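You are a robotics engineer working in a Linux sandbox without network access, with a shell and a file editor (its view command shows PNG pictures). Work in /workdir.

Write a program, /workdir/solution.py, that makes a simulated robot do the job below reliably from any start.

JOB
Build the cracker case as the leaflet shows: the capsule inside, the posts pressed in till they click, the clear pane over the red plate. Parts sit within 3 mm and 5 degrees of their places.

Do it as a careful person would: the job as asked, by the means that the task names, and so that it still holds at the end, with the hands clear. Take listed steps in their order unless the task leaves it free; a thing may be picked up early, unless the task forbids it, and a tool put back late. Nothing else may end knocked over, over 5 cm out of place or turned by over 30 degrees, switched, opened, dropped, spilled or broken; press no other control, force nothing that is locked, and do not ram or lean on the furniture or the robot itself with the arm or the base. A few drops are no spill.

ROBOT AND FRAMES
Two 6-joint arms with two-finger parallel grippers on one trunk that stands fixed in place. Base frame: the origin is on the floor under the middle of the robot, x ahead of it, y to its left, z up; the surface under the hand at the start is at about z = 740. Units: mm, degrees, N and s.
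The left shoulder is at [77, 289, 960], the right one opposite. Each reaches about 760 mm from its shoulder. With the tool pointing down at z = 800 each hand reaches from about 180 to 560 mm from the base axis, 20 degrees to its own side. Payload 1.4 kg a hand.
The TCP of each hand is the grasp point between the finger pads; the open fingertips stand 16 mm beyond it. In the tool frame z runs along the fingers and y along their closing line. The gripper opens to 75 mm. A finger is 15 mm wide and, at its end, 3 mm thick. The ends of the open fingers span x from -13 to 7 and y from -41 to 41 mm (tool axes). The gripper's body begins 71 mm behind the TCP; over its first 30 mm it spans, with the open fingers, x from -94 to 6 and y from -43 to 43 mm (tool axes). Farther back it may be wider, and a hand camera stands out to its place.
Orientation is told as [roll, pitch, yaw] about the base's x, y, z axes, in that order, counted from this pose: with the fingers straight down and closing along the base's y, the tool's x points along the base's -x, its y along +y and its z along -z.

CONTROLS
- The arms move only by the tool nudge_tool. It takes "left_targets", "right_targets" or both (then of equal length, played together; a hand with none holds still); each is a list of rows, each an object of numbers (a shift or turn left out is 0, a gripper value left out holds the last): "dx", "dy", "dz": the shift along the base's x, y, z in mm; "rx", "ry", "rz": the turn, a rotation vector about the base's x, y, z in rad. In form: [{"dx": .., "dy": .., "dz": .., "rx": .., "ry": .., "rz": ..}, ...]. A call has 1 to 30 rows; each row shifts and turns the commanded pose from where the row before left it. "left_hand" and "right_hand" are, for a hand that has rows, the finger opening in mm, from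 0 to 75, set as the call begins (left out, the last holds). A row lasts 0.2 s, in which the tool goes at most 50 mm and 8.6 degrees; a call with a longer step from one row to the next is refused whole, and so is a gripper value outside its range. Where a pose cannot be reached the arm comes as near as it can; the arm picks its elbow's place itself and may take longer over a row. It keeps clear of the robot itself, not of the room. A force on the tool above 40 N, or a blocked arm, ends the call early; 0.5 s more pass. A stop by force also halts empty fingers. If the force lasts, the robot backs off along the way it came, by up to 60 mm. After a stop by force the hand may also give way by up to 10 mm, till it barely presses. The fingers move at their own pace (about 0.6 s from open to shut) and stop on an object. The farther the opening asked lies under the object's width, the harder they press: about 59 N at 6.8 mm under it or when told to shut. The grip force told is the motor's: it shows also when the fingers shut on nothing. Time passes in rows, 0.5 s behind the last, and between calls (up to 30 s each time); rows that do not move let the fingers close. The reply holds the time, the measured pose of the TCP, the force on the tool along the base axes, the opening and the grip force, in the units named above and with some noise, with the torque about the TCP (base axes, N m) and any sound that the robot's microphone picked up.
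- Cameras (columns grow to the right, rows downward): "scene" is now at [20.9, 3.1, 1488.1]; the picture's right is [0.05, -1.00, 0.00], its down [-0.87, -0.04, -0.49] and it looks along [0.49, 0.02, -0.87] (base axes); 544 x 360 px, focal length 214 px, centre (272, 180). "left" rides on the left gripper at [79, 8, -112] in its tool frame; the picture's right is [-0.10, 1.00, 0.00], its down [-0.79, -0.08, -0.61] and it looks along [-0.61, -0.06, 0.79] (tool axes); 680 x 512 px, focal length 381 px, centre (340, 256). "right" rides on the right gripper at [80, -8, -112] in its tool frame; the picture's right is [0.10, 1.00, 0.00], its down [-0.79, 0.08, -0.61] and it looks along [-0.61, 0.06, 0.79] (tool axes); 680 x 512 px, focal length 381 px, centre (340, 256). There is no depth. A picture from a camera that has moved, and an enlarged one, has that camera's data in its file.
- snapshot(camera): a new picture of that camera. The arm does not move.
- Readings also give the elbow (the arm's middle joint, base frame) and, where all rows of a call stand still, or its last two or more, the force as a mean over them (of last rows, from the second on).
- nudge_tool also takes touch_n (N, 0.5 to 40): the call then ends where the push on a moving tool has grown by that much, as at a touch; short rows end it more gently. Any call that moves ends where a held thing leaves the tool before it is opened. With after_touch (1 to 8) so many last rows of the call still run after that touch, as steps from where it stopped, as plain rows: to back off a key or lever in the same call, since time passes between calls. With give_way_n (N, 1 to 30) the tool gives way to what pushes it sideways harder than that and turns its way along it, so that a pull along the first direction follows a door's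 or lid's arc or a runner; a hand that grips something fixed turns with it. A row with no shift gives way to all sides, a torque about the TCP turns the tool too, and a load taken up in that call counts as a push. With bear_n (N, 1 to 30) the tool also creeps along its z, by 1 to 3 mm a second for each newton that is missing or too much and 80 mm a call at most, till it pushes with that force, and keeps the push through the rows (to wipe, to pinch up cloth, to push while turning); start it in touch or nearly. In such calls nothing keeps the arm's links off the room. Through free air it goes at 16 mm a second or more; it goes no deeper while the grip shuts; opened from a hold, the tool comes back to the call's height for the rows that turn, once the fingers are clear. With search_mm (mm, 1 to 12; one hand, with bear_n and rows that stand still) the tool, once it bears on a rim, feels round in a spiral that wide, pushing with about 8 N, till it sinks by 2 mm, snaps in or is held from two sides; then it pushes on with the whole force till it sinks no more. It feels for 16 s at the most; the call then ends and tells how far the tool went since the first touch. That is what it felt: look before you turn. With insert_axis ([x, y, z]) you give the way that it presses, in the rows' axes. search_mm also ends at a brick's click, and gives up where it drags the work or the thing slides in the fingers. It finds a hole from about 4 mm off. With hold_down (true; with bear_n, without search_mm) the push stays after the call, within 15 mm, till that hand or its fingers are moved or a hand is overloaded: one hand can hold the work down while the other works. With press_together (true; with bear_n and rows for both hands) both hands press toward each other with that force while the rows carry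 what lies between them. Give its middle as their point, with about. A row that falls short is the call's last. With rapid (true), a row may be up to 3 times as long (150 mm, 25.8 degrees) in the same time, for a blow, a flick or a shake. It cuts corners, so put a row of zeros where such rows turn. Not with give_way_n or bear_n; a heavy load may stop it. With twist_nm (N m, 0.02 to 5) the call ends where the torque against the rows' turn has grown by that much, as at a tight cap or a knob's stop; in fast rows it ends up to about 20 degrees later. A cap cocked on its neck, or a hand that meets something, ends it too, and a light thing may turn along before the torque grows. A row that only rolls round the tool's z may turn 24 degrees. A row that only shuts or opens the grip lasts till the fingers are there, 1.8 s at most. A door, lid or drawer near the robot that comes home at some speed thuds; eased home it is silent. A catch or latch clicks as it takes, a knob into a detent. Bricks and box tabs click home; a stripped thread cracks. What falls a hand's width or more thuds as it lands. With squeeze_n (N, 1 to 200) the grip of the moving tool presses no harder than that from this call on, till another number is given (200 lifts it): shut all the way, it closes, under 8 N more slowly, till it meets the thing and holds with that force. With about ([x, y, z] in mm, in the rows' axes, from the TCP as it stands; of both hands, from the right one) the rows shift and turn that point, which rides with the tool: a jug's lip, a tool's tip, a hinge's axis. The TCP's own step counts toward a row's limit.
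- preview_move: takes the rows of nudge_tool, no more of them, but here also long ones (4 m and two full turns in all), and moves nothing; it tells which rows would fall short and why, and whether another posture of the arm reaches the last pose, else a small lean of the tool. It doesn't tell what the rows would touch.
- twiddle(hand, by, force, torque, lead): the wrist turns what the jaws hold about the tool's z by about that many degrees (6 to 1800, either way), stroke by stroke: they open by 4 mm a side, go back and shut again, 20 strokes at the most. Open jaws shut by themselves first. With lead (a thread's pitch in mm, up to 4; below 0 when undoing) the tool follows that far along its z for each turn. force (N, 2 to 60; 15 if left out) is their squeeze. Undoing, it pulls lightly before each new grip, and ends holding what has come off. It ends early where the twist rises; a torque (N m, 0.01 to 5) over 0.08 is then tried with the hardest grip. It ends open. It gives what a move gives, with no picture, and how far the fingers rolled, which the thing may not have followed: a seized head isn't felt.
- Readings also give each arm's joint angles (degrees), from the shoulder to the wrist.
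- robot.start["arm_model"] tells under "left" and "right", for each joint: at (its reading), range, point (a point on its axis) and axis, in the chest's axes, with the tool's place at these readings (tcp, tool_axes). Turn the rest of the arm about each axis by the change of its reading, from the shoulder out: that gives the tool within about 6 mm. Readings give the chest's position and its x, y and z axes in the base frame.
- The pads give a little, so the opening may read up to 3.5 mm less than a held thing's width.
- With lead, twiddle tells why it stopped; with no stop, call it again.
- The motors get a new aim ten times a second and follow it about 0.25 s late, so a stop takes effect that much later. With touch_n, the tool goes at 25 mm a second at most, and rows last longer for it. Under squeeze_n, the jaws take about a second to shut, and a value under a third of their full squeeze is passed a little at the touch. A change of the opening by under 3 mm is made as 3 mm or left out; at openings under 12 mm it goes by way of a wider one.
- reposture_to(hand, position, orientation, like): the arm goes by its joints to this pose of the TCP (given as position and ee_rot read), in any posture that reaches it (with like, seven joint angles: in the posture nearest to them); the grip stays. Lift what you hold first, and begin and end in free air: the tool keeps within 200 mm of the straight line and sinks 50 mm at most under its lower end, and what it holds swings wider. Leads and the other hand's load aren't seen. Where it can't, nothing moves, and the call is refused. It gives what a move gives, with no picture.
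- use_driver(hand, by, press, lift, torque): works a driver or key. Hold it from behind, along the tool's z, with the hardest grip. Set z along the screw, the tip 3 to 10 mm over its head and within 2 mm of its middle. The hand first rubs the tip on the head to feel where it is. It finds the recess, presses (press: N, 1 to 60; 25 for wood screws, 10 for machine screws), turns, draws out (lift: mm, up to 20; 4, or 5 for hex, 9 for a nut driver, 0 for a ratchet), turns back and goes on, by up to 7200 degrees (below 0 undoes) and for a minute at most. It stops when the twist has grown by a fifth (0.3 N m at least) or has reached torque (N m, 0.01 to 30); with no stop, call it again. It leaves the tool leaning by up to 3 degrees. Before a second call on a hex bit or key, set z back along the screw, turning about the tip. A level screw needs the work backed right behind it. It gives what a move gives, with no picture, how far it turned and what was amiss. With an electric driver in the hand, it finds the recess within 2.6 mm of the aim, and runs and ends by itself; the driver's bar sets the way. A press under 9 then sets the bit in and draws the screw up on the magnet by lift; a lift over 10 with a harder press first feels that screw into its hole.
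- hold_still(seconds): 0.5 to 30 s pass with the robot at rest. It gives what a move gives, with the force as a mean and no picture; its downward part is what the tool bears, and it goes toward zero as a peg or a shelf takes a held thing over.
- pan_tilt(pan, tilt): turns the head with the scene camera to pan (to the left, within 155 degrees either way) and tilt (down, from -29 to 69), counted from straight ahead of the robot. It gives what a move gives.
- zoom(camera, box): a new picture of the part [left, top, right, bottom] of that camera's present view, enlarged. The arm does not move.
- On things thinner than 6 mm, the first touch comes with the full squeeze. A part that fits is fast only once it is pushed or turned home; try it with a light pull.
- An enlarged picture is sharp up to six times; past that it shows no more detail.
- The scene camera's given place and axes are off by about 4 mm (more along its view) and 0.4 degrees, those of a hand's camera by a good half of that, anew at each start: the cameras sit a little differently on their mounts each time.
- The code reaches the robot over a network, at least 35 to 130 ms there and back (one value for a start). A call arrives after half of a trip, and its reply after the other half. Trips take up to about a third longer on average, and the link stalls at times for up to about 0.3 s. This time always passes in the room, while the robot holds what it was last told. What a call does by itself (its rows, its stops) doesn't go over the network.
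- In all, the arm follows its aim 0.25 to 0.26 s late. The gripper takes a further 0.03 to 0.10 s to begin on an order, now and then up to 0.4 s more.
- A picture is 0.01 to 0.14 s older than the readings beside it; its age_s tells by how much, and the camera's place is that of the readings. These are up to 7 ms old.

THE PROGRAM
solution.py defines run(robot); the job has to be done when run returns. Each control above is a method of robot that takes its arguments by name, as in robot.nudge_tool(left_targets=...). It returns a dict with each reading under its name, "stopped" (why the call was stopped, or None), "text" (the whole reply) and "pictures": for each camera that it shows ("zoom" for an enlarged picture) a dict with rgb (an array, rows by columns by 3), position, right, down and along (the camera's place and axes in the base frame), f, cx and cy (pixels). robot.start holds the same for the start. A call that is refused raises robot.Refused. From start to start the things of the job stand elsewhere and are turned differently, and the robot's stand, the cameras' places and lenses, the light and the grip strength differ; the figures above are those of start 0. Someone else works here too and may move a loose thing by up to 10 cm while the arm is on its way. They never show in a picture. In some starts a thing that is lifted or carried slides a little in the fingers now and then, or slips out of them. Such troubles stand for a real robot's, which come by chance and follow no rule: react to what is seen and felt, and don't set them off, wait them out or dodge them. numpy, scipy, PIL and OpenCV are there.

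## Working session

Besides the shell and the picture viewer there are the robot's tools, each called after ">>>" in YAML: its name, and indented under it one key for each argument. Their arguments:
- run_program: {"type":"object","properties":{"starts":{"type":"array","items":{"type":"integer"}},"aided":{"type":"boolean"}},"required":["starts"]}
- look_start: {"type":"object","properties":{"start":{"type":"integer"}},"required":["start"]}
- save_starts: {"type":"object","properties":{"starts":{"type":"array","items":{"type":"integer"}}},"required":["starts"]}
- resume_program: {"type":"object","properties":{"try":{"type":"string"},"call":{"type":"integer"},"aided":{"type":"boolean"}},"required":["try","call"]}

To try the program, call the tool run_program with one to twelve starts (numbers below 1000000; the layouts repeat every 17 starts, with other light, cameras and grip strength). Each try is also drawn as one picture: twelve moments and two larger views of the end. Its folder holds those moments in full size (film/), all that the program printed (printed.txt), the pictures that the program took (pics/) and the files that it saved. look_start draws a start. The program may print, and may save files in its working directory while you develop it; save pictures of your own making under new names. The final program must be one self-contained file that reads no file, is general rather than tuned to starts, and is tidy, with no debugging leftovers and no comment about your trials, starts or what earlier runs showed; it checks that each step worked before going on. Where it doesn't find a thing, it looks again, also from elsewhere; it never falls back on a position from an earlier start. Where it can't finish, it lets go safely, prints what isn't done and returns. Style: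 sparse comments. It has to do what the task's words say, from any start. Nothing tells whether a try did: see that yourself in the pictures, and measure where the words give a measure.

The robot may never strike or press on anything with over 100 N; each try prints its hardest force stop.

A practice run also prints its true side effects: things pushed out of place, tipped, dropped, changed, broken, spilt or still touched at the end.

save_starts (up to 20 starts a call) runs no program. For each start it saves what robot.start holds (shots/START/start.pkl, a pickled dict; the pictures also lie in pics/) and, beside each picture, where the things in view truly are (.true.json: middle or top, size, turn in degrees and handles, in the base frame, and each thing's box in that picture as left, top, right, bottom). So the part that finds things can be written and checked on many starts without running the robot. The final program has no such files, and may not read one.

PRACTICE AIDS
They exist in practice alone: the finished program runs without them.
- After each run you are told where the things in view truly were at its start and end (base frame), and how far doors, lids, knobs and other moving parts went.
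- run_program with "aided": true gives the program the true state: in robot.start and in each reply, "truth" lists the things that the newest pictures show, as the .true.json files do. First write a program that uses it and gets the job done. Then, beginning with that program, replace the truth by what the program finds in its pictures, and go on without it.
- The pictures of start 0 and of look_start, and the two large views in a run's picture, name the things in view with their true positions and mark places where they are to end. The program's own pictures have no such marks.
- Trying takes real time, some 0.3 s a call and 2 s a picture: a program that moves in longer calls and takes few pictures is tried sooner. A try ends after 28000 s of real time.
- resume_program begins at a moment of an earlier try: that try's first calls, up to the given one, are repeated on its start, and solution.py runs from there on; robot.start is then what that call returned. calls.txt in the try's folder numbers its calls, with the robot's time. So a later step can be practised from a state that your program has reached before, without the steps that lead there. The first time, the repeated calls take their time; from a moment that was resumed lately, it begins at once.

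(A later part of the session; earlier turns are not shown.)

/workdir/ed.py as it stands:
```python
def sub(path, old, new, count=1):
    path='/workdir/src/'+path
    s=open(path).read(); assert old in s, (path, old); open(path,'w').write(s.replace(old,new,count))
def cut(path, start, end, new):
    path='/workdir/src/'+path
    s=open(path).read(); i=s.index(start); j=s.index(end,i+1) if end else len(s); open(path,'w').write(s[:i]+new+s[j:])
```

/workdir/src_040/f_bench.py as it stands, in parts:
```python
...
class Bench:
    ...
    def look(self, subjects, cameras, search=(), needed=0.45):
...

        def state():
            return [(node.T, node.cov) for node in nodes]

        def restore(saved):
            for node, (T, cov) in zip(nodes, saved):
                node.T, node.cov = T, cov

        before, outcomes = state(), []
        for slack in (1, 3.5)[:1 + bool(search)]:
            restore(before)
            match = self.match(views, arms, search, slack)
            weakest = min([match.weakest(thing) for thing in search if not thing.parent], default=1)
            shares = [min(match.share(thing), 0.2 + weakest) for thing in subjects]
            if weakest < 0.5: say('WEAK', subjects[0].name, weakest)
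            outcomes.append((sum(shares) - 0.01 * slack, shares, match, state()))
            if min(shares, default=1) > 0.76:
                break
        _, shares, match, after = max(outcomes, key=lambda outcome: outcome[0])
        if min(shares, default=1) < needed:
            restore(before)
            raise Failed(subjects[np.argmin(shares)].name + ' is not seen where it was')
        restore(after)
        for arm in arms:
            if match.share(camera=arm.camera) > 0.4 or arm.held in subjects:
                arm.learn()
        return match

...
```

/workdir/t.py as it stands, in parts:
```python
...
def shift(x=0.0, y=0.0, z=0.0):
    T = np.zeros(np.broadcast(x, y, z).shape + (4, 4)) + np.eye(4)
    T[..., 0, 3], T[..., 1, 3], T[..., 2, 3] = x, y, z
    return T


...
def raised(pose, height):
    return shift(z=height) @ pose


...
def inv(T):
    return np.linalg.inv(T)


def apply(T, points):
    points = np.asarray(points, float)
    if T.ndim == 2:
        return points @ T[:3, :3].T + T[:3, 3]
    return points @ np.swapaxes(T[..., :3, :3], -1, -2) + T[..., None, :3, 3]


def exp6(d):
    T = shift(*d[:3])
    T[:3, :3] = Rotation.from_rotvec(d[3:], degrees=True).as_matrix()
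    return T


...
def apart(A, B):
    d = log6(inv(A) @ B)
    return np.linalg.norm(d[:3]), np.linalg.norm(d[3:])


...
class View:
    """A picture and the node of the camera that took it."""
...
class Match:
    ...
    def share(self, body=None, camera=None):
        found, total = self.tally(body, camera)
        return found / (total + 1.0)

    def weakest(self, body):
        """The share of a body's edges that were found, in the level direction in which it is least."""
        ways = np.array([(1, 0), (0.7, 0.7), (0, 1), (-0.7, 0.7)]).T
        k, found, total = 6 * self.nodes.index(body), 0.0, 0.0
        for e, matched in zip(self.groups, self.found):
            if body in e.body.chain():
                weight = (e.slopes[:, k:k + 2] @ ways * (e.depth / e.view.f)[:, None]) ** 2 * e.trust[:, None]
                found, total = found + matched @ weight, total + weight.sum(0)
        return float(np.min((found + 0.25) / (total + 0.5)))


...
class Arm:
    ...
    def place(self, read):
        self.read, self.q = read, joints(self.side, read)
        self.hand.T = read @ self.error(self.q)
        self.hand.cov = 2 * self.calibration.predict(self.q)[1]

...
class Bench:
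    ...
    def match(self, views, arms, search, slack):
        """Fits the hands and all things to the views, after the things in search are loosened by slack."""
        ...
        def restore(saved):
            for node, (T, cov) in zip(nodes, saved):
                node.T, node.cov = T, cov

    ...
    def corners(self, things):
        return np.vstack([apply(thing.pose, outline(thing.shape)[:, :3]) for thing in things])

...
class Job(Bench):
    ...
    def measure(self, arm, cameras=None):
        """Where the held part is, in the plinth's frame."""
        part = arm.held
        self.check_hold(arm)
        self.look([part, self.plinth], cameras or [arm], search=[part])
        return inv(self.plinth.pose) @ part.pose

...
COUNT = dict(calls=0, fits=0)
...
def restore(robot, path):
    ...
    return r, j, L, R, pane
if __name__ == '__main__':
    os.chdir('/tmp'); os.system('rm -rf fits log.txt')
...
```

>>> run_program:
  starts: [154,155,157,158,160,162]

```text
start 154: the program ran to its end; ended at 578 s after 328 calls; force stops 0; side effects: none; picture: runs/043_start154/film.png
truly, at the start (base frame, mm): case plinth middle [480.0, 73.0, 755.0], turned 123.0 degrees; blue pane middle [515.0, -188.0, 814.0], turned -96.0 degrees; blue pane middle [381.0, -174.0, 814.0], turned -96.0 degrees; blue pane middle [470.0, -184.0, 814.0], turned -96.0 degrees; clear pane middle [426.0, -179.0, 814.0], turned -96.0 degrees; drying capsule middle [267.0, -49.0, 756.0], turned 70.0 degrees; top frame middle [340.0, 306.0, 750.0], turned -92.0 degrees; case lid middle [548.0, 325.0, 758.0], turned 79.0 degrees; slotted post middle [282.0, -121.0, 820.0], turned -96.0 degrees; slotted post middle [277.0, -173.0, 820.0], turned -96.0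 degrees; slotted post middle [271.0, -225.0, 820.0], turned -96.0 degrees; slotted post middle [266.0, -277.0, 820.0], turned -96.0 degrees; white cracker box left lid wing middle [285.0, -467.0, 741.0], turned to 0.0 degrees (shut 90.0, open 0.0); white cracker box left back ear middle [275.0, -571.0, 741.0], turned to 0.0 degrees (shut 90.0, open 0.0); white cracker box lid middle [395.0, -470.0, 741.0], turned to 0.0 degrees (shut 90.0, open 0.0); white cracker box lid flap middle [395.0, -374.0, 741.0], turned to 0.0 degrees (shut 90.0, open 0.0)
truly, at the end (base frame, mm): case plinth middle [301.0, 22.0, 755.0], turned 88.0 degrees; blue pane middle [230.0, 25.0, 828.0], turned -92.0 degrees; top frame middle [300.0, 23.0, 892.0], turned -92.0 degrees; case lid middle [300.0, 23.0, 914.0], turned -2.0 degrees; slotted post middle [233.0, 95.0, 822.0], turned -92.0 degrees; slotted post middle [227.0, -45.0, 822.0], turned -92.0 degrees; white cracker box left lid wing middle [285.0, -467.0, 741.0], turned to 0.0 degrees (shut 90.0, open 0.0); white cracker box left back ear middle [275.0, -571.0, 741.0], turned to 0.0 degrees (shut 90.0, open 0.0); white cracker box lid middle [395.0, -470.0, 741.0], turned to 0.0 degrees (shut 90.0, open 0.0); white cracker box left side middle [275.0, -677.0, 741.0], turned to 0.0 degrees (shut 90.0, open 0.0); white cracker box back wall middle [395.0, -571.0, 741.0], turned to -0.0 degrees (shut 90.0, open 0.0); white cracker box lid flap middle [395.0, -374.0, 741.0], turned to 0.0 degrees (shut 90.0, open 0.0); post holder middle [274.0, -199.0, 751.0], turned -96.0 degrees; white cracker box middle [395.0, -677.0, 741.0], turned 0.0 degrees; white cracker box right lid wing middle [506.0, -467.0, 741.0], turned to 0.0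 degrees (shut 90.0, open 0.0); white cracker box left front ear middle [275.0, -784.0, 741.0], turned to -0.0 degrees (shut 90.0, open 0.0)
truly, parts that move: white cracker box left lid wing turns from 90 (shut) to 0 (open) degrees: 0 at the start, 0 to 0 on the way, 0 at the end; white cracker box left back ear turns from 90 (shut) to 0 (open) degrees: 0 at the start, 0 to 0 on the way, 0 at the end; white cracker box lid turns from 90 (shut) to 0 (open) degrees: 0 at the start, 0 to 0 on the way, 0 at the end; white cracker box lid flap turns from 90 (shut) to 0 (open) degrees: 0 at the start, 0 to 0 on the way, 0 at the end; white cracker box back wall turns from 90 (shut) to 0 (open) degrees: -0 at the start, -0 to -0 on the way, -0 at the end; white cracker box right lid wing turns from 90 (shut) to 0 (open) degrees: 0 at the start, 0 to 0 on the way, 0 at the end; white cracker box left side turns from 90 (shut) to 0 (open) degrees: 0 at the start, 0 to 0 on the way, 0 at the end; white cracker box left front ear turns from 90 (shut) to 0 (open) degrees: -0 at the start, -0 to -0 on the way, -0 at the end
The cracker case is built.

start 155: the program ran to its end; ended at 609 s after 341 calls; force stops 0; side effects: none; picture: runs/043_start155/film.png
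truly, at the start (base frame, mm): case plinth middle [429.0, 35.0, 755.0], turned 7.0 degrees; blue pane middle [614.0, -299.0, 814.0], turned -100.0 degrees; blue pane middle [481.0, -275.0, 814.0], turned -100.0 degrees; blue pane middle [570.0, -291.0, 814.0], turned -100.0 degrees; clear pane middle [525.0, -283.0, 814.0], turned -100.0 degrees; drying capsule middle [521.0, -110.0, 756.0], turned -163.0 degrees; top frame middle [421.0, 277.0, 750.0], turned -85.0 degrees; case lid middle [691.0, 322.0, 758.0], turned -161.0 degrees; slotted post middle [373.0, -112.0, 820.0], turned -93.0 degrees; slotted post middle [370.0, -164.0, 820.0], turned -93.0 degrees; slotted post middle [367.0, -216.0, 820.0], turned -93.0 degrees; slotted post middle [364.0, -268.0, 820.0], turned -93.0 degrees; white cracker box left lid wing middle [385.0, -517.0, 741.0], turned to 0.0 degrees (shut 90.0, open 0.0); white cracker box left back ear middle [375.0, -621.0, 741.0], turned to 0.0 degrees (shut 90.0, open 0.0); white cracker box lid flap middle [495.0, -424.0, 741.0], turned to 0.0 degrees (shut 90.0, open 0.0); white cracker box lid middle [495.0, -520.0, 741.0], turned to 0.0 degrees (shut 90.0, open 0.0)
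truly, at the end (base frame, mm): case plinth middle [387.0, 15.0, 755.0], turned -2.0 degrees; blue pane middle [317.0, 17.0, 828.0], turned -92.0 degrees; top frame middle [387.0, 16.0, 892.0], turned -92.0 degrees; case lid middle [388.0, 16.0, 914.0], turned 178.0 degrees; slotted post middle [319.0, 88.0, 822.0], turned -2.0 degrees; slotted post middle [315.0, -52.0, 822.0], turned -92.0 degrees; white cracker box left lid wing middle [385.0, -517.0, 741.0], turned to 0.0 degrees (shut 90.0, open 0.0); white cracker box left back ear middle [375.0, -621.0, 741.0], turned to 0.0 degrees (shut 90.0, open 0.0); white cracker box lid flap middle [495.0, -424.0, 741.0], turned to 0.0 degrees (shut 90.0, open 0.0); white cracker box lid middle [495.0, -520.0, 741.0], turned to 0.0 degrees (shut 90.0, open 0.0); post holder middle [368.0, -190.0, 751.0], turned -93.0 degrees; white cracker box left side middle [374.0, -727.0, 741.0], turned to 0.0 degrees (shut 90.0, open 0.0); white cracker box back wall middle [495.0, -621.0, 741.0], turned to -0.0 degrees (shut 90.0, open 0.0); pane holder middle [505.0, -280.0, 757.0], turned -110.0 degrees
truly, parts that move: white cracker box left lid wing turns from 90 (shut) to 0 (open) degrees: 0 at the start, 0 to 0 on the way, 0 at the end; white cracker box left back ear turns from 90 (shut) to 0 (open) degrees: 0 at the start, 0 to 0 on the way, 0 at the end; white cracker box lid flap turns from 90 (shut) to 0 (open) degrees: 0 at the start, 0 to 0 on the way, 0 at the end; white cracker box lid turns from 90 (shut) to 0 (open) degrees: 0 at the start, 0 to 0 on the way, 0 at the end; white cracker box right lid wing turns from 90 (shut) to 0 (open) degrees: 0 at the start, 0 to 0 on the way, 0 at the end; white cracker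 box left side turns from 90 (shut) to 0 (open) degrees: 0 at the start, 0 to 0 on the way, 0 at the end; white cracker box back wall turns from 90 (shut) to 0 (open) degrees: -0 at the start, -0 to -0 on the way, -0 at the end
The cracker case is built.

start 157: the program ran to its end; ended at 620 s after 348 calls; force stops 0; side effects: none; picture: runs/043_start157/film.png
truly, at the start (base frame, mm): case plinth middle [446.0, -100.0, 755.0], turned -98.0 degrees; blue pane middle [598.0, -308.0, 814.0], turned -78.0 degrees; blue pane middle [466.0, -336.0, 814.0], turned -78.0 degrees; blue pane middle [554.0, -317.0, 814.0], turned -78.0 degrees; clear pane middle [510.0, -327.0, 814.0], turned -78.0 degrees; drying capsule middle [640.0, -56.0, 756.0], turned -75.0 degrees; top frame middle [419.0, 123.0, 750.0], turned -93.0 degrees; case lid middle [621.0, 181.0, 758.0], turned -177.0 degrees; slotted post middle [304.0, -247.0, 820.0], turned -90.0 degrees; slotted post middle [304.0, -299.0, 820.0], turned -90.0 degrees; slotted post middle [304.0, -351.0, 820.0], turned -90.0 degrees; slotted post middle [304.0, -403.0, 820.0], turned -90.0 degrees; post holder middle [304.0, -325.0, 751.0], turned -90.0 degrees; pane holder middle [532.0, -322.0, 757.0], turned -78.0 degrees; white cracker box lid flap middle [445.0, -524.0, 741.0], turned to 0.0 degrees (shut 90.0, open 0.0); white cracker box left lid wing middle [335.0, -617.0, 741.0], turned to 0.0 degrees (shut 90.0, open 0.0)
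truly, at the end (base frame, mm): case plinth middle [344.0, -108.0, 755.0], turned -99.0 degrees; clear pane middle [275.0, -98.0, 828.0], turned 81.0 degrees; drying capsule middle [345.0, -109.0, 780.0], turned -93.0 degrees; top frame middle [346.0, -108.0, 892.0], turned -99.0 degrees; case lid middle [346.0, -109.0, 914.0], turned 171.0 degrees; slotted post middle [265.0, -167.0, 822.0], turned -9.0 degrees; slotted post middle [286.0, -28.0, 822.0], turned 81.0 degrees; post holder middle [303.0, -325.0, 751.0], turned -90.0 degrees; white cracker box left lid wing middle [335.0, -617.0, 741.0], turned to 0.0 degrees (shut 90.0, open 0.0); white cracker box lid flap middle [445.0, -524.0, 741.0], turned to 0.0 degrees (shut 90.0, open 0.0); white cracker box left back ear middle [325.0, -721.0, 741.0], turned to 0.0 degrees (shut 90.0, open 0.0); white cracker box lid middle [445.0, -620.0, 741.0], turned to 0.0 degrees (shut 90.0, open 0.0); pane holder middle [491.0, -331.0, 757.0], turned -74.0 degrees; white cracker box back wall middle [445.0, -721.0, 741.0], turned to -0.0 degrees (shut 90.0, open 0.0)
truly, parts that move: white cracker box lid flap turns from 90 (shut) to 0 (open) degrees: 0 at the start, 0 to 0 on the way, 0 at the end; white cracker box left lid wing turns from 90 (shut) to 0 (open) degrees: 0 at the start, 0 to 0 on the way, 0 at the end; white cracker box left back ear turns from 90 (shut) to 0 (open) degrees: 0 at the start, 0 to 0 on the way, 0 at the end; white cracker box lid turns from 90 (shut) to 0 (open) degrees: 0 at the start, 0 to 0 on the way, 0 at the end; white cracker box right lid wing turns from 90 (shut) to 0 (open) degrees: 0 at the start, 0 to 0 on the way, 0 at the end; white cracker box back wall turns from 90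 (shut) to 0 (open) degrees: -0 at the start, -0 to -0 on the way, -0 at the end
The cracker case is built.

start 158: the program ran to its end; ended at 585 s after 339 calls; force stops 0; side effects: none; picture: runs/043_start158/film.png
truly, at the start (base frame, mm): case plinth middle [459.0, 31.0, 755.0], turned 29.0 degrees; blue pane middle [558.0, -215.0, 814.0], turned -107.0 degrees; blue pane middle [429.0, -177.0, 814.0], turned -107.0 degrees; blue pane middle [515.0, -202.0, 814.0], turned -107.0 degrees; clear pane middle [472.0, -190.0, 814.0], turned -107.0 degrees; drying capsule middle [289.0, 11.0, 756.0], turned 139.0 degrees; top frame middle [322.0, 326.0, 750.0], turned 98.0 degrees; case lid middle [508.0, 364.0, 758.0], turned -172.0 degrees; slotted post middle [310.0, -146.0, 820.0], turned -78.0 degrees; slotted post middle [320.0, -197.0, 820.0], turned -78.0 degrees; slotted post middle [331.0, -248.0, 820.0], turned -78.0 degrees; slotted post middle [342.0, -299.0, 820.0], turned -78.0 degrees; white cracker box left lid wing middle [285.0, -467.0, 741.0], turned to 0.0 degrees (shut 90.0, open 0.0); white cracker box left back ear middle [275.0, -571.0, 741.0], turned to 0.0 degrees (shut 90.0, open 0.0); white cracker box lid middle [395.0, -470.0, 741.0], turned to 0.0 degrees (shut 90.0, open 0.0); white cracker box lid flap middle [395.0, -374.0, 741.0], turned to 0.0 degrees (shut 90.0, open 0.0)
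truly, at the end (base frame, mm): case plinth middle [304.0, -5.0, 755.0], turned 11.0 degrees; blue pane middle [236.0, -18.0, 828.0], turned -79.0 degrees; top frame middle [304.0, -3.0, 892.0], turned 101.0 degrees; case lid middle [305.0, -2.0, 914.0], turned 101.0 degrees; slotted post middle [222.0, 51.0, 822.0], turned -78.0 degrees; slotted post middle [249.0, -86.0, 822.0], turned -168.0 degrees; white cracker box left lid wing middle [285.0, -467.0, 741.0], turned to 0.0 degrees (shut 90.0, open 0.0); white cracker box left back ear middle [275.0, -571.0, 741.0], turned to 0.0 degrees (shut 90.0, open 0.0); white cracker box lid middle [395.0, -470.0, 741.0], turned to 0.0 degrees (shut 90.0, open 0.0); white cracker box lid flap middle [395.0, -374.0, 741.0], turned to 0.0 degrees (shut 90.0, open 0.0); white cracker box back wall middle [395.0, -571.0, 741.0], turned to -0.0 degrees (shut 90.0, open 0.0); white cracker box left side middle [274.0, -677.0, 741.0], turned to 0.0 degrees (shut 90.0, open 0.0); post holder middle [325.0, -223.0, 751.0], turned -78.0 degrees; white cracker box middle [395.0, -677.0, 741.0], turned 0.0 degrees; white cracker box right lid wing middle [505.0, -467.0, 741.0], turned to 0.0 degrees (shut 90.0, open 0.0); white cracker box left front ear middle [274.0, -784.0, 741.0], turned to -0.0 degrees (shut 90.0, open 0.0)
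truly, parts that move: white cracker box left lid wing turns from 90 (shut) to 0 (open) degrees: 0 at the start, 0 to 0 on the way, 0 at the end; white cracker box left back ear turns from 90 (shut) to 0 (open) degrees: 0 at the start, 0 to 0 on the way, 0 at the end; white cracker box lid turns from 90 (shut) to 0 (open) degrees: 0 at the start, 0 to 0 on the way, 0 at the end; white cracker box lid flap turns from 90 (shut) to 0 (open) degrees: 0 at the start, 0 to 0 on the way, 0 at the end; white cracker box left side turns from 90 (shut) to 0 (open) degrees: 0 at the start, 0 to 0 on the way, 0 at the end; white cracker box right lid wing turns from 90 (shut) to 0 (open) degrees: 0 at the start, 0 to 0 on the way, 0 at the end; white cracker box back wall turns from 90 (shut) to 0 (open) degrees: -0 at the start, -0 to -0 on the way, -0 at the end; white cracker box left front ear turns from 90 (shut) to 0 (open) degrees: -0 at the start, -0 to -0 on the way, -0 at the end
The cracker case is built.

start 160: the program ran to its end; ended at 603 s after 330 calls; force stops 0; side effects: none; picture: runs/043_start160/film.png
truly, at the start (base frame, mm): case plinth middle [456.0, -104.0, 755.0], turned 99.0 degrees; blue pane middle [514.0, -291.0, 814.0], turned -86.0 degrees; blue pane middle [379.0, -301.0, 814.0], turned -86.0 degrees; blue pane middle [469.0, -294.0, 814.0], turned -86.0 degrees; clear pane middle [424.0, -298.0, 814.0], turned -86.0 degrees; drying capsule middle [275.0, -127.0, 756.0], turned 166.0 degrees; top frame middle [315.0, 173.0, 750.0], turned -93.0 degrees; case lid middle [605.0, 178.0, 758.0], turned -98.0 degrees; slotted post middle [298.0, -264.0, 820.0], turned -103.0 degrees; slotted post middle [287.0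, -315.0, 820.0], turned -103.0 degrees; slotted post middle [275.0, -366.0, 820.0], turned -103.0 degrees; slotted post middle [263.0, -416.0, 820.0], turned -103.0 degrees; post holder middle [281.0, -340.0, 751.0], turned -103.0 degrees; pane holder middle [447.0, -296.0, 757.0], turned -86.0 degrees; white cracker box lid flap middle [395.0, -524.0, 741.0], turned to 0.0 degrees (shut 90.0, open 0.0); white cracker box left lid wing middle [285.0, -617.0, 741.0], turned to 0.0 degrees (shut 90.0, open 0.0)
truly, at the end (base frame, mm): case plinth middle [290.0, -96.0, 755.0], turned 90.0 degrees; blue pane middle [220.0, -95.0, 828.0], turned 90.0 degrees; drying capsule middle [290.0, -97.0, 780.0], turned -129.0 degrees; top frame middle [289.0, -96.0, 892.0], turned -90.0 degrees; case lid middle [289.0, -96.0, 914.0], turned 180.0 degrees; slotted post middle [220.0, -26.0, 822.0], turned -90.0 degrees; slotted post middle [220.0, -166.0, 822.0], turned -90.0 degrees; post holder middle [280.0, -340.0, 751.0], turned -103.0 degrees; white cracker box left lid wing middle [285.0, -617.0, 741.0], turned to 0.0 degrees (shut 90.0, open 0.0); white cracker box lid flap middle [395.0, -524.0, 741.0], turned to 0.0 degrees (shut 90.0, open 0.0); white cracker box lid middle [395.0, -620.0, 741.0], turned to 0.0 degrees (shut 90.0, open 0.0); white cracker box left back ear middle [275.0, -721.0, 741.0], turned to 0.0 degrees (shut 90.0, open 0.0); pane holder middle [447.0, -296.0, 757.0], turned -86.0 degrees; white cracker box back wall middle [395.0, -721.0, 741.0], turned to -0.0 degrees (shut 90.0, open 0.0); white cracker box right lid wing middle [506.0, -617.0, 741.0], turned to 0.0 degrees (shut 90.0, open 0.0)
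truly, parts that move: white cracker box lid flap turns from 90 (shut) to 0 (open) degrees: 0 at the start, 0 to 0 on the way, 0 at the end; white cracker box left lid wing turns from 90 (shut) to 0 (open) degrees: 0 at the start, 0 to 0 on the way, 0 at the end; white cracker box lid turns from 90 (shut) to 0 (open) degrees: 0 at the start, 0 to 0 on the way, 0 at the end; white cracker box left back ear turns from 90 (shut) to 0 (open) degrees: 0 at the start, 0 to 0 on the way, 0 at the end; white cracker box back wall turns from 90 (shut) to 0 (open) degrees: -0 at the start, -0 to -0 on the way, -0 at the end; white cracker box right lid wing turns from 90 (shut) to 0 (open) degrees: 0 at the start, 0 to 0 on the way, 0 at the end
The cracker case is built.

start 162: the program ran to its end; ended at 646 s after 363 calls; force stops 0; side effects: none; picture: runs/043_start162/film.png
truly, at the start (base frame, mm): case plinth middle [512.0, -98.0, 755.0], turned -79.0 degrees; blue pane middle [556.0, -399.0, 814.0], turned -111.0 degrees; blue pane middle [430.0, -350.0, 814.0], turned -111.0 degrees; blue pane middle [514.0, -382.0, 814.0], turned -111.0 degrees; clear pane middle [472.0, -366.0, 814.0], turned -111.0 degrees; drying capsule middle [576.0, 52.0, 756.0], turned -23.0 degrees; top frame middle [374.0, 124.0, 750.0], turned -83.0 degrees; case lid middle [654.0, 166.0, 758.0], turned -96.0 degrees; slotted post middle [321.0, -218.0, 820.0], turned -89.0 degrees; slotted post middle [322.0, -270.0, 820.0], turned -89.0 degrees; slotted post middle [323.0, -322.0, 820.0], turned -89.0 degrees; slotted post middle [325.0, -374.0, 820.0], turned -89.0 degrees; white cracker box left lid wing middle [335.0, -617.0, 741.0], turned to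 0.0 degrees (shut 90.0, open 0.0); post holder middle [323.0, -296.0, 751.0], turned -89.0 degrees; white cracker box lid flap middle [445.0, -524.0, 741.0], turned to 0.0 degrees (shut 90.0, open 0.0); white cracker box left back ear middle [325.0, -721.0, 741.0], turned to 0.0 degrees (shut 90.0, open 0.0)
truly, at the end (base frame, mm): case plinth middle [343.0, -94.0, 755.0], turned -95.0 degrees; clear pane middle [274.0, -90.0, 828.0], turned -95.0 degrees; drying capsule middle [344.0, -94.0, 780.0], turned -54.0 degrees; top frame middle [344.0, -95.0, 892.0], turned -94.0 degrees; case lid middle [345.0, -94.0, 914.0], turned -94.0 degrees; slotted post middle [268.0, -159.0, 822.0], turned 176.0 degrees; slotted post middle [280.0, -19.0, 822.0], turned 85.0 degrees; post holder middle [322.0, -296.0, 751.0], turned -89.0 degrees; white cracker box left lid wing middle [335.0, -617.0, 741.0], turned to 0.0 degrees (shut 90.0, open 0.0); white cracker box lid flap middle [445.0, -524.0, 741.0], turned to 0.0 degrees (shut 90.0, open 0.0); pane holder middle [467.0, -365.0, 757.0], turned -112.0 degrees; white cracker box lid middle [445.0, -620.0, 741.0], turned to 0.0 degrees (shut 90.0, open 0.0); white cracker box left back ear middle [325.0, -721.0, 741.0], turned to 0.0 degrees (shut 90.0, open 0.0); white cracker box back wall middle [445.0, -721.0, 741.0], turned to -0.0 degrees (shut 90.0, open 0.0)
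truly, parts that move: white cracker box left lid wing turns from 90 (shut) to 0 (open) degrees: 0 at the start, 0 to 0 on the way, 0 at the end; white cracker box lid flap turns from 90 (shut) to 0 (open) degrees: 0 at the start, 0 to 0 on the way, 0 at the end; white cracker box left back ear turns from 90 (shut) to 0 (open) degrees: 0 at the start, 0 to 0 on the way, 0 at the end; white cracker box lid turns from 90 (shut) to 0 (open) degrees: 0 at the start, 0 to 0 on the way, 0 at the end; white cracker box right lid wing turns from 90 (shut) to 0 (open) degrees: 0 at the start, 0 to 0 on the way, 0 at the end; white cracker box back wall turns from 90 (shut) to 0 (open) degrees: -0 at the start, -0 to -0 on the way, -0 at the end
The cracker case is built.
```

```bash
cd /workdir && cat > slid.py <<'E'
import glob, sys, copy
def say(*a): pass
fit = _fit
def load(f):
    j = restore(None, f.replace('_views', '_job'))
    name, views, res = pickle.load(open(f, 'rb'))
    arms = {a.name: a for a in j.arms}
    return j, arms, arms[name], views, res
def feed(j, arms, views):
    q = list(views)
    def picture(arm=None, points=None, margin=12):
        n, read, png, f, c = q.pop(0)
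        if arm: arm.place(read)
        return View(dict(rgb=cv2.imdecode(png, 1), f=f, cx=c[0] + .5, cy=c[1] + .5), arm.camera if arm else j.head)
    j.picture = picture
    return [arms.get(v[0]) for v in views]
if __name__ == '__main__':
    files = sorted(glob.glob('/workdir/runs/043_*/m*_1_views.pkl'))[int(sys.argv[1])::2]
    out = []
    for f in files:
        row = []
        for k, s in enumerate((0, 7, 12, 16, 20, 23)):
            j, arms, arm, views, res = load(f)
            part = arm.held
            rng = np.random.default_rng([k, len(out)])
            if s:
                d = np.r_[inv(arm.jaws.pose)[:3, :3] @ (0, 0, s), 0, 0, 0] + rng.normal(size=6) * (2, 0, 1, 0, 3, 0)
                d[1] = 0
                part.T = exp6(d) @ part.T
            cams = feed(j, arms, views)
            t = time.time()
            try:
                r = j.measure(arm, cams)
                tip = np.array([0, 0, part.shape.corners[:, 2].min()])
                e = max(np.linalg.norm(apply(r, tip) - apply(res, tip)), apart(r, res)[1])
            except Failed: e = 99
            row.append((e, time.time() - t))
        out.append((part.name, f.split('runs/')[1], len(views), row))
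    pickle.dump(out, open('/tmp/slid%s.pkl' % sys.argv[1], 'wb'))
E
cat > slid.sh <<'E'
#!/bin/sh
cd /workdir; cat src/[a-h]_*.py src/z_dev.py slid.py > t.py
OMP_NUM_THREADS=1 python3 t.py 0 & OMP_NUM_THREADS=1 python3 t.py 1; wait
python3 - <<'P'
import pickle, numpy as np
o = pickle.load(open('/tmp/slid0.pkl','rb')) + pickle.load(open('/tmp/slid1.pkl','rb'))
for n in sorted({r[0] for r in o}):
    a = np.array([r[3] for r in o if r[0] == n])
    print('%-15s n=%d' % (n, len(a)), 'wrong', ((a[..., 0] > 2.5) & (a[..., 0] < 99)).sum(0), 'refused', (a[..., 0] == 99).sum(0), 'time', a[..., 1].mean(0).round(1))
bad = [r for r in o if max(e for e, t in r[3]) > 2.5]
if len(bad) < 16:
    for r in bad: print(r[:3], [round(float(e), 1) for e, t in r[3]])
P
E
chmod +x slid.sh; time ./slid.sh
```

```text
a blue pane     n=18 wrong [0 0 0 0 6 9] refused [0 0 0 0 0 0] time [0.4 0.4 0.6 0.8 0.9 0.9]
a post          n=24 wrong [ 0  2  2  1 12 22] refused [0 0 0 1 3 1] time [0.8 0.9 1.1 1.2 1.2 1.2]
the capsule     n=6 wrong [0 0 0 0 2 1] refused [0 0 0 0 0 1] time [0.5 0.5 0.6 0.6 0.6 0.6]
the clear pane  n=6 wrong [0 2 5 5 6 4] refused [0 0 0 0 0 2] time [0.7 0.9 0.9 0.9 0.9 0.9]
the lid         n=6 wrong [0 0 0 0 0 0] refused [0 0 0 0 0 0] time [0.8 0.8 1.1 1.4 1.4 1.4]
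the top frame   n=6 wrong [0 0 0 0 0 0] refused [0 0 0 0 0 0] time [1.4 1.4 1.5 1.4 1.4 1.4]
real	3m6.608s
user	5m57.052s
sys	0m9.209s
```

```bash
cd /workdir && cat ed.py; grep -n "weakest" src/*.py; python3 - <<'E'
from ed import *
sub('src/b_vision.py', '''    def weakest(self, body):
        """The share of a body's edges that were found, in the level direction in which it is least."""
        ways = np.array([(1, 0), (0.7, 0.7), (0, 1), (-0.7, 0.7)]).T
''', '''    def weakest(self, body, ways=((1, 0, 0), (0.7, 0.7, 0), (0, 1, 0), (-0.7, 0.7, 0))):
        """The share found of the edges that place a body along one of its own directions, where it is least."""
''')
sub('src/b_vision.py', "e.slopes[:, k:k + 2] @ ways *", "e.slopes[:, k:k + 3] @ np.transpose(ways) *")
E
cat > slid2.py <<'E'
    pass
E
cat > probe.py <<'E'
exec(open('/workdir/slid.py').read().split("if __name__")[0])
files = sorted(glob.glob('/workdir/runs/043_*/m*_views.pkl'))[int(sys.argv[1])::2]
out = []
for f in files:
    row = []
    for s in (0, 6, 12, 18):
        j, arms, arm, views, res = load(f); part = arm.held
        if s and '_2_' in f: break
        part.T = inv(arm.jaws.pose) @ raised(part.pose, s)
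        cams = feed(j, arms, views)
        vs = [j.picture(a) for a in cams]
        m = j.match(vs, [a for a in j.arms if a.held or a in cams], [part], 1)
        r = inv(j.plinth.pose) @ part.pose
        e = np.linalg.norm((r - res)[:3, 3])
        out.append((part.name, e, m.share(part), m.weakest(part, [(0, 0, 1)]), m.share(j.plinth)))
pickle.dump(out, open('/tmp/probe%s.pkl' % sys.argv[1], 'wb'))
E
cat src/[a-h]_*.py src/z_dev.py probe.py > t.py; OMP_NUM_THREADS=1 python3 t.py 0 & OMP_NUM_THREADS=1 python3 t.py 1; wait
python3 - <<'P'
import pickle, numpy as np
o = pickle.load(open('/tmp/probe0.pkl','rb')) + pickle.load(open('/tmp/probe1.pkl','rb'))
for n in sorted({r[0] for r in o}):
    a = np.array([r[1:] for r in o if r[0] == n])
    for lab, b in (('right', a[a[:, 0] < 2]), ('wrong', a[a[:, 0] >= 2])):
        if len(b): print('%-15s %s n=%3d' % (n, lab, len(b)), 'share', np.percentile(b[:, 1], (0, 10, 50, 90, 100)).round(2), 'along', np.percentile(b[:, 2], (0, 10, 50, 90, 100)).round(2), 'plinth', np.percentile(b[:, 3], (0, 50)).round(2))
P
```

```text
def sub(path, old, new, count=1):
    path='/workdir/src/'+path
    s=open(path).read(); assert old in s, (path, old); open(path,'w').write(s.replace(old,new,count))
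def cut(path, start, end, new):
    path='/workdir/src/'+path
    s=open(path).read(); i=s.index(start); j=s.index(end,i+1) if end else len(s); open(path,'w').write(s[:i]+new+s[j:])
src/b_vision.py:265:    def weakest(self, body):
src/f_bench.py:110:            weakest = min([match.weakest(thing) for thing in search if not thing.parent], default=1)
src/f_bench.py:111:            shares = [min(match.share(thing), 0.2 + weakest) for thing in subjects]
src/f_bench.py:112:            if weakest < 0.5: say('WEAK', subjects[0].name, weakest)
src/z_dev.py:31:        if n.shape is not None and 'hand' not in n.name and 'jaws' not in n.name and m.tally(n)[1] > 8 and (n in SUBJ or m.weakest(n) < .35): s += ' %s:%.2f/%.2f' % (n.name[-9:].split()[-1][:4], m.share(n), m.weakest(n))Traceback (most recent call last):
  File "<stdin>", line 2, in <module>
  File "/workdir/ed.py", line 3, in sub
    s=open(path).read(); assert old in s, (path, old); open(path,'w').write(s.replace(old,new,count))
      ~~~~^^^^^^
FileNotFoundError: [Errno 2] No such file or directory: '/workdir/src/src/b_vision.py'
Traceback (most recent call last):
  File "/workdir/t.py", line 2046, in <module>
    out.append((part.name, e, m.share(part), m.weakest(part, [(0, 0, 1)]), m.share(j.plinth)))
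                                             ~~~~~~~~~^^^^^^^^^^^^^^^^^^^
TypeError: Match.weakest() takes 2 positional arguments but 3 were given
Traceback (most recent call last):
  File "/workdir/t.py", line 2046, in <module>
    out.append((part.name, e, m.share(part), m.weakest(part, [(0, 0, 1)]), m.share(j.plinth)))
                                             ~~~~~~~~~^^^^^^^^^^^^^^^^^^^
TypeError: Match.weakest() takes 2 positional arguments but 3 were given
Traceback (most recent call last):
  File "<stdin>", line 2, in <module>
FileNotFoundError: [Errno 2] No such file or directory: '/tmp/probe0.pkl'
```

```bash
cd /workdir && python3 - <<'E'
from ed import *
sub('b_vision.py', '''    def weakest(self, body):
        """The share of a body's edges that were found, in the level direction in which it is least."""
        ways = np.array([(1, 0), (0.7, 0.7), (0, 1), (-0.7, 0.7)]).T
''', '''    def weakest(self, body, ways=((1, 0, 0), (0.7, 0.7, 0), (0, 1, 0), (-0.7, 0.7, 0))):
        """The share found of the edges that place a body along one of its own directions, where it is least."""
''')
sub('b_vision.py', "e.slopes[:, k:k + 2] @ ways *", "e.slopes[:, k:k + 3] @ np.transpose(ways) *")
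E
cat src/[a-h]_*.py src/z_dev.py probe.py > t.py; OMP_NUM_THREADS=1 python3 t.py 0 & OMP_NUM_THREADS=1 python3 t.py 1; wait
python3 - <<'P'
import pickle, numpy as np
o = pickle.load(open('/tmp/probe0.pkl','rb')) + pickle.load(open('/tmp/probe1.pkl','rb'))
for n in sorted({r[0] for r in o}):
    a = np.array([r[1:] for r in o if r[0] == n])
    for lab, b in (('right', a[a[:, 0] < 2]), ('wrong', a[a[:, 0] >= 2])):
        if len(b): print('%-15s %s n=%3d' % (n, lab, len(b)), 'share', np.percentile(b[:, 1], (0, 10, 50, 90, 100)).round(2), 'along', np.percentile(b[:, 2], (0, 10, 50, 90, 100)).round(2), 'plinth', np.percentile(b[:, 3], (0, 50)).round(2))
P
```

```text
a blue pane     right n= 61 share [0.86 0.87 0.93 0.97 0.98] along [0.84 0.91 0.98 0.99 0.99] plinth [0.77 0.85]
a blue pane     wrong n= 29 share [0.46 0.54 0.61 0.68 0.74] along [0.02 0.02 0.06 0.1  0.16] plinth [0.74 0.84]
a post          right n= 70 share [0.46 0.78 0.86 0.94 0.96] along [0.24 0.7  0.82 0.96 0.99] plinth [0.71 0.83]
a post          wrong n= 50 share [0.4  0.42 0.5  0.57 0.79] along [0.04 0.08 0.18 0.3  0.73] plinth [0.71 0.82]
the capsule     right n= 20 share [0.88 0.89 0.95 0.98 0.98] along [0.89 0.9  0.96 0.99 0.99] plinth [0.67 0.74]
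the capsule     wrong n= 10 share [0.04 0.12 0.28 0.72 0.74] along [0.05 0.1  0.23 0.45 0.6 ] plinth [0.59 0.64]
the clear pane  right n= 13 share [0.73 0.75 0.79 0.87 0.88] along [0.64 0.66 0.75 0.83 0.85] plinth [0.73 0.79]
the clear pane  wrong n= 17 share [0.47 0.5  0.6  0.72 0.78] along [0.07 0.12 0.21 0.52 0.54] plinth [0.75 0.8 ]
the lid         right n= 22 share [0.59 0.76 0.81 0.9  0.91] along [0.56 0.76 0.83 0.94 0.95] plinth [0.8  0.89]
the lid         wrong n=  8 share [0.07 0.09 0.14 0.27 0.37] along [0.07 0.09 0.12 0.21 0.33] plinth [0.57 0.75]
the top frame   right n= 24 share [0.76 0.78 0.83 0.88 0.89] along [0.71 0.75 0.81 0.86 0.88] plinth [0.66 0.72]
the top frame   wrong n=  6 share [0.06 0.06 0.09 0.17 0.18] along [0.04 0.05 0.05 0.12 0.13] plinth [0.55 0.62]
```

```bash
cd /workdir && python3 - <<'E'
from ed import *
cut('f_bench.py', "        before, outcomes = state(), []\n", "        _, shares, match, after = max(", '''        before, outcomes = state(), []
        held = [arm.held for arm in arms if arm.held in search]
        for slack, sag in ((1, 0), (3.5, 0), (2, 6), (2, 12), (2, 18), (2, 24)):
            restore(before)
            for part in held:
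                part.T = raised(part.T, 0) @ shift(z=-sag)
            match = self.match(views, arms, search, slack)
            height = min([match.weakest(part, [(0, 0, 1)]) for part in held], default=1)
            weakest = min([height] + [match.weakest(thing) for thing in search if not thing.parent])
            shares = [min(match.share(thing), 0.2 + weakest) for thing in subjects]
            if weakest < 0.62: say('WEAK', subjects[0].name, slack, sag, round(weakest, 2))
            outcomes.append((sum(shares) + height - 0.01 * slack - 0.15 * (sag > 0), shares, match, state()))
            if not search or (height > 0.62 and (slack > 1 or min(shares, default=1) > 0.76)):
                break
'''.replace('raised(part.T, 0)', 'part.T'))
E
time ./slid.sh
```

```text
a blue pane     n=18 wrong [0 0 0 0 0 0] refused [0 0 0 0 0 0] time [0.5 0.5 0.7 1.  1.3 1.5]
a post          n=24 wrong [1 2 2 1 3 1] refused [0 0 0 1 1 1] time [0.9 1.1 1.3 1.5 2.  2.8]
the capsule     n=6 wrong [0 0 0 0 0 0] refused [0 0 0 0 0 0] time [0.6 0.6 0.6 0.6 0.8 0.8]
the clear pane  n=6 wrong [0 1 1 0 0 0] refused [0 0 0 0 0 0] time [0.8 1.3 1.8 2.  2.4 2.5]
the lid         n=6 wrong [0 0 0 0 0 0] refused [0 0 0 0 0 0] time [0.9 0.9 1.3 1.6 1.7 1.8]
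the top frame   n=6 wrong [0 0 0 0 0 0] refused [0 0 0 0 0 0] time [1.6 1.6 1.6 1.6 1.6 1.6]
('a post', '043_start158/m53_1_views.pkl', 2) [0.0, 2.7, 2.8, 2.8, 2.8, 1.1]
('the clear pane', '043_start154/m244_1_views.pkl', 2) [0.0, 5.9, 5.9, 0.0, 0.1, 0.1]
('a post', '043_start154/m74_1_views.pkl', 2) [0.0, 0.1, 0.1, 0.1, 6.4, 6.2]
('a post', '043_start155/m52_1_views.pkl', 2) [0.0, 0.1, 0.1, 0.1, 8.4, 0.1]
('a post', '043_start158/m72_1_views.pkl', 2) [16.1, 15.9, 16.1, 99.0, 99.0, 99.0]
real	4m34.964s
user	8m30.263s
sys	0m12.420s
```

```bash
cd /workdir && ./lg.sh 043_start158 66 96; ./lg.sh 043_start158 50 64 | grep -v checkpoint; cat > one.py <<'E'
_say = say; _dfit = fit
exec(open('/workdir/slid.py').read().split("if __name__")[0])
fit = _dfit
def say(*a): print(*a)
os.chdir('/tmp'); os.system('rm -rf fits')
j, arms, arm, views, res = load('/workdir/runs/%s_views.pkl' % sys.argv[1]); part = arm.held
COUNT['fits'] = 0
part.T = inv(arm.jaws.pose) @ raised(part.pose, float(sys.argv[2]))
r = j.measure(arm, feed(j, arms, views))
print((r - res)[:3, 3], inv(part.T)[:3, 3])
E
cat src/[a-h]_*.py src/z_dev.py one.py > t.py; python3 t.py 043_start158/m72_1 0
```

```text
[67] fit 35 0.3s  post:0.96/0.96 <ight hand 1.9mm 0.2d>
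[68] at grasp [-0.  -5.6 -1.3 -0.1 -0.   0. ]
[69] width 19.4
[71] overlook -8.36173870096923 270.0 42.0 0.0 420.0 70.0 -0.0 74.69322967529297
[72] == checkpoint m72_1 sim 141 real 170
[74] fit 36 0.7s  plin:0.79/0.73 post:0.46/0.38 <a post 3.5mm 0.4d> <left hand 1.0mm 0.6d> <ight hand 7.1mm 0.5d>
[74] fit 37 0.8s  plin:0.79/0.73 post:0.47/0.43 <a post 3.8mm 0.2d> <left hand 1.1mm 0.6d> <ight hand 7.1mm 0.5d>
[75] == checkpoint m75_2 sim 144 real 177
[77] fit 38 1.0s  plin:0.78/0.72 post:0.52/0.46 <a post 1.0mm 0.3d> <ight hand 1.2mm 0.1d>
[77] fit 39 1.0s  plin:0.78/0.72 post:0.52/0.46 <a post 1.7mm 0.5d> <ight hand 1.2mm 0.1d>
[77] line_up [2.5 3.3 9.5] [ 0.4 -0.  -0.2] inhand [ -3.1   0.1 117.7] jaws [4.2 0.2 0.3]
[80] fit 40 0.9s  plin:0.79/0.72 post:0.54/0.49
[80] fit 41 0.8s  plin:0.79/0.72 post:0.79/0.78 <a post 16.2mm 4.1d>
[80] line_up [-4.   2.9 -5.7] [0.2 4.1 0.3] inhand [ -7.2  -0.1 132.8] jaws [4.2 0.2 0.3]
[83] fit 42 0.8s  plin:0.79/0.73 post:0.84/0.81
[83] line_up [ 2.8  0.7 -6.2] [ 0.1 -0.6 -0.5] inhand [ -7.1  -0.2 132.9] jaws [4.2 0.2 0.3]
[86] fit 43 0.8s  plin:0.80/0.74 post:0.80/0.76
[86] line_up [ 1.4  1.3 -5.7] [ 0.3 -0.4 -0. ] inhand [ -7.2  -0.2 132.8] jaws [4.2 0.2 0.3]
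[87] entered 0.3142670955534186 [0.1 0.8 7. ]
[87] press 17
[92] fit 44 0.4s  <ight hand 1.3mm 0.1d>
[92] == checkpoint set_post sim 163 real 211
[92] choose [1.  0.5 0.7 0.4] (1, 0) 0
[92] take a post right tilt 12 [  0.   0. 118.] place [ 70. -70.   0.  -0.  -0. -90.]
[95] fit 45 0.4s  post:0.91/0.89 <ight hand 1.2mm 0.4d>
[96] at grasp [ 0.3 -4.  -0.6 -0.1  0.1 -0.2]
[50] width 19.4
[52] overlook -4.66798540418485 285.0 30.0 0.0 420.0 63.62732489355906 -0.0 98.30816650390625
[55] fit 32 0.5s  plin:0.85/0.83 post:0.87/0.79 <left hand 9.4mm 1.4d> <ight hand 3.9mm 0.7d>
[58] fit 33 0.5s  plin:0.85/0.84 post:0.90/0.88
[58] line_up [ 0.8  0.5 -0.2] [ 0.1 -0.2  0. ] inhand [ -0.8  -0.  116.4] jaws [4.2 0.2 0. ]
[59] entered -0.05143091907461894 [-0.1 -0.7  6.2]
[59] press 17
[64] fit 34 0.2s  <ight hand 1.1mm 0.2d>
[64] choose [0.8 0.3 0.4 1.1 0.6 0.7 0.8 0.3 0.4] (1, 2, 0) 0
[64] take a post right tilt 12 [  0.   0. 118.] place [-70. -70.   0.   0.   0. 180.]
fit 1 0.9s  plin:0.79/0.73 post:0.46/0.38 <a post 3.5mm 0.4d> <left hand 1.0mm 0.6d> <ight hand 7.1mm 0.5d>
WEAK a post 1 0 0.24
fit 2 0.8s  plin:0.79/0.73 post:0.47/0.43 <a post 3.8mm 0.2d> <left hand 1.1mm 0.6d> <ight hand 7.1mm 0.5d>
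WEAK a post 3.5 0 0.25
fit 3 0.8s  plin:0.79/0.73 post:0.55/0.49 <a post 1.6mm 1.2d> <left hand 1.0mm 0.6d> <ight hand 7.1mm 0.5d>
WEAK a post 2 6 0.39
fit 4 0.8s  plin:0.79/0.73 post:0.81/0.79 <a post 3.2mm 3.8d> <left hand 1.1mm 0.6d> <ight hand 7.2mm 0.5d>
[  5.3   0.4 -14.8] [ -6.8  -0.1 133.4]
```

```bash
cd /workdir && sed -i 's/if weakest < 0.62: say/if weakest < 0.99: say/' src/f_bench.py; cat src/[a-h]_*.py src/z_dev.py one.py > t.py; for a in "043_start154/m244_1 7" "043_start154/m244_1 12" "043_start154/m244_1 0" "043_start154/m74_1 20" "043_start155/m52_1 20" "043_start158/m53_1 12"; do echo "== $a"; python3 t.py $a | cut -c1-100; done
```

```text
== 043_start154/m244_1 7
fit 1 0.4s  plin:0.86/0.76 pane:0.75/0.74 <lear pane 1.5mm 0.7d> pane:0.79/0.34 <left hand 1.1mm 0.2
WEAK the clear pane 1 0 0.51
fit 2 0.4s  plin:0.86/0.77 pane:0.74/0.73 <lear pane 1.5mm 0.7d> pane:0.79/0.34 <left hand 1.1mm 0.2
WEAK the clear pane 3.5 0 0.51
fit 3 0.4s  plin:0.86/0.77 pane:0.78/0.77 <lear pane 1.7mm 0.4d> pane:0.79/0.34 <left hand 1.1mm 0.2
WEAK the clear pane 2 6 0.64
[ 0. -0.  0.] [  1.4  -0.  115.5]
== 043_start154/m244_1 12
fit 1 0.4s  plin:0.86/0.76 pane:0.68/0.75 <lear pane 1.6mm 0.4d> pane:0.79/0.34 <left hand 1.1mm 0.2
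WEAK the clear pane 1 0 0.29
fit 2 0.4s  plin:0.86/0.76 pane:0.69/0.76 <lear pane 1.7mm 0.3d> pane:0.79/0.34 <left hand 1.1mm 0.2
WEAK the clear pane 3.5 0 0.27
fit 3 0.4s  plin:0.86/0.77 pane:0.77/0.73 <lear pane 6.3mm 0.5d> pane:0.79/0.34 <left hand 1.1mm 0.2
WEAK the clear pane 2 6 0.62
fit 4 0.4s  plin:0.86/0.77 pane:0.78/0.78 <lear pane 1.6mm 0.4d> pane:0.79/0.34 <left hand 1.1mm 0.2
WEAK the clear pane 2 12 0.63
[-0. -0. -0.] [  1.4  -0.  115.5]
== 043_start154/m244_1 0
fit 1 0.4s  plin:0.86/0.77 pane:0.79/0.76 pane:0.79/0.34 <left hand 1.1mm 0.2d> <ight hand 1.4mm 0.3
WEAK the clear pane 1 0 0.64
[-0.  0.  0.] [  1.3  -0.1 115.5]
== 043_start154/m74_1 20
fit 1 0.6s  plin:0.78/0.77 post:0.42/0.47 <a post 9.3mm 5.8d> <left hand 3.3mm 0.2d> <ight hand 1.7m
WEAK a post 1 0 0.15
fit 2 0.6s  plin:0.78/0.77 post:0.66/0.51 <a post 17.6mm 1.2d> <left hand 3.3mm 0.2d> <ight hand 1.7
WEAK a post 3.5 0 0.9
[-5.2 -0.5  2.3] [ -3.4  -0.  115.6]
== 043_start155/m52_1 20
fit 1 0.6s  plin:0.82/0.78 <he plinth 1.7mm 0.2d> post:0.57/0.48 <a post 1.1mm 0.3d> <left hand 9.5m
WEAK a post 1 0 0.09
fit 2 0.6s  plin:0.83/0.79 <he plinth 1.7mm 0.2d> post:0.94/0.91 <a post 20.1mm 0.6d> <left hand 9.4
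WEAK a post 3.5 0 0.95
[-0.3  0.9  0.6] [  0.6   0.1 117.8]
== 043_start158/m53_1 12
fit 1 0.5s  plin:0.86/0.84 <he plinth 1.0mm 0.2d> post:0.55/0.50 <a post 5.4mm 1.6d> <left hand 8.1m
WEAK a post 1 0 0.29
fit 2 0.5s  plin:0.85/0.84 <he plinth 1.1mm 0.2d> post:0.80/0.73 <a post 11.2mm 1.7d> <left hand 7.2
WEAK a post 3.5 0 0.72
[-0.1  1.4  2.2] [ -1.7   0.1 115.3]
```

```bash
cd /workdir && python3 - <<'E'
from ed import *
cut('f_bench.py', "            if weakest < 0.99: say", "        _, shares, match, after = max(", '''            if weakest < 0.62: say('WEAK', subjects[0].name, slack, sag, round(weakest, 2))
            outcomes.append((sum(shares) + height - 0.01 * slack - 0.1 * (sag > 0), shares, match, state()))
            firm = all(min(height, match.share(part)) > 0.72 for part in held)
            if not search or (firm and (slack > 1 or min(shares, default=1) > 0.76)):
                break
''')
E
sed -n 93,128p src/f_bench.py; time ./slid.sh
```

```text
    def look(self, subjects, cameras, search=(), needed=0.45):
        """Measures the subjects with these cameras (arms, or None for the head's); keeps nothing if they don't match."""
        views = [self.picture(arm, None if arm else self.corners(subjects)) for arm in cameras]
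        arms = [arm for arm in self.arms if arm.held or arm in cameras]
        nodes = self.things + [node for arm in self.arms for node in (arm.hand, arm.jaws)] + [self.head]

        def state():
            return [(node.T, node.cov) for node in nodes]

        def restore(saved):
            for node, (T, cov) in zip(nodes, saved):
                node.T, node.cov = T, cov

        before, outcomes = state(), []
        held = [arm.held for arm in arms if arm.held in search]
        for slack, sag in ((1, 0), (3.5, 0), (2, 6), (2, 12), (2, 18), (2, 24)):
            restore(before)
            for part in held:
                part.T = part.T @ shift(z=-sag)
            match = self.match(views, arms, search, slack)
            height = min([match.weakest(part, [(0, 0, 1)]) for part in held], default=1)
            weakest = min([height] + [match.weakest(thing) for thing in search if not thing.parent])
            shares = [min(match.share(thing), 0.2 + weakest) for thing in subjects]
            if weakest < 0.62: say('WEAK', subjects[0].name, slack, sag, round(weakest, 2))
            outcomes.append((sum(shares) + height - 0.01 * slack - 0.1 * (sag > 0), shares, match, state()))
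            firm = all(min(height, match.share(part)) > 0.72 for part in held)
            if not search or (firm and (slack > 1 or min(shares, default=1) > 0.76)):
                break
        _, shares, match, after = max(outcomes, key=lambda outcome: outcome[0])
        if min(shares, default=1) < needed:
            restore(before)
            raise Failed(subjects[np.argmin(shares)].name + ' is not seen where it was')
        restore(after)
        for arm in arms:
            if match.share(camera=arm.camera) > 0.4 or arm.held in subjects:
                arm.learn()
a blue pane     n=18 wrong [0 0 0 0 0 0] refused [0 0 0 0 0 0] time [0.5 0.5 0.7 0.9 1.2 1.4]
a post          n=24 wrong [1 2 2 1 0 0] refused [0 0 0 1 1 1] time [1.2 1.4 1.7 1.8 2.3 2.8]
the capsule     n=6 wrong [0 0 0 0 0 0] refused [0 0 0 0 0 0] time [0.6 0.6 0.6 0.6 0.8 0.8]
the clear pane  n=6 wrong [0 1 1 1 0 1] refused [0 0 0 0 0 0] time [1.4 1.6 2.  2.  2.5 2.5]
the lid         n=6 wrong [0 0 0 0 0 0] refused [0 0 0 0 0 0] time [0.9 0.9 1.2 1.6 1.6 1.7]
the top frame   n=6 wrong [0 0 0 0 0 0] refused [0 0 0 0 0 0] time [2.  1.5 1.5 1.5 1.5 1.5]
('a post', '043_start158/m53_1_views.pkl', 2) [0.0, 2.7, 2.8, 2.8, 2.4, 1.1]
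('the clear pane', '043_start154/m244_1_views.pkl', 2) [0.0, 5.9, 5.9, 5.9, 0.1, 5.9]
('a post', '043_start158/m72_1_views.pkl', 2) [16.1, 16.0, 16.1, 99.0, 99.0, 99.0]
real	5m1.999s
user	9m9.044s
sys	0m11.180s
```

```bash
cd /workdir && grep -n "say(" src/g_job.py | cut -c1-140; grep -l "hand" runs/0[34]*/log.txt | wc -l; grep -i "hand.\?over\|meeting" runs/0[2-4]*/log.txt | cut -c1-150 | tail -20
```

```text
41:        say('at grasp', log6(inv(thing.pose @ grasp) @ arm.hand.pose))
47:        say('width', arm.width)
66:        say('take', part.name, arm.name, 'tilt %.0f' % (180 - lean_of(grasp)), grasp[:3, 3], 'place', log6(place))
83:            say('assign', cost.min(), onward.min())
100:        say('meeting', meeting[:3, 3], yaw_of(meeting), hold[:3, 3], 180 - lean_of(hold), grasp[:3, 3], 180 - lean_of(grasp))
135:            say('line_up', miss, log6(off)[3:], 'inhand', log6(inv(arm.held.T))[:3], 'jaws', log6(arm.jaws.T)[1::2])
168:        say('placed', part.name, log6(inv(place) @ part.T))
203:            say('entered', height, arm.force)
221:                say('press', force)
251:            say('ends', apply(pose, [near, far]).ravel() - (0, 0, 130, 0, 0, 130), log6(pose)[3:], arm.force)
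318:            say('slide', log6(inv(pose) @ base.pose), arm.force, lead)
338:        say('plinth', self.plinth.at, yaw_of(self.plinth.pose), '->', goal[:3, 3], yaw_of(goal))
344:        say('ring', arm.name, cost.min(), 180 - lean_of(grasp))
351:        say('plinth off goal', log6(inv(goal) @ self.plinth.pose))
358:        say('rack', log6(inv(self.rack.pose) @ goal))
365:        say('rack grasp', arm.name, cost.min(), pane.T[1, 3], 180 - lean_of(grasp))
375:            say('rack off goal', log6(inv(goal) @ self.rack.pose))
381:            say('LOST', part.name, part.at)
439:                say('FAILED', step.__name__, reason)
39
runs/029_start125/log.txt:[261] meeting [280. -80. 870.] -90.00000000000001 [ 44.9   1.  115.8] 56.281144537240976 [-28.   0. 115.] 32.0
```

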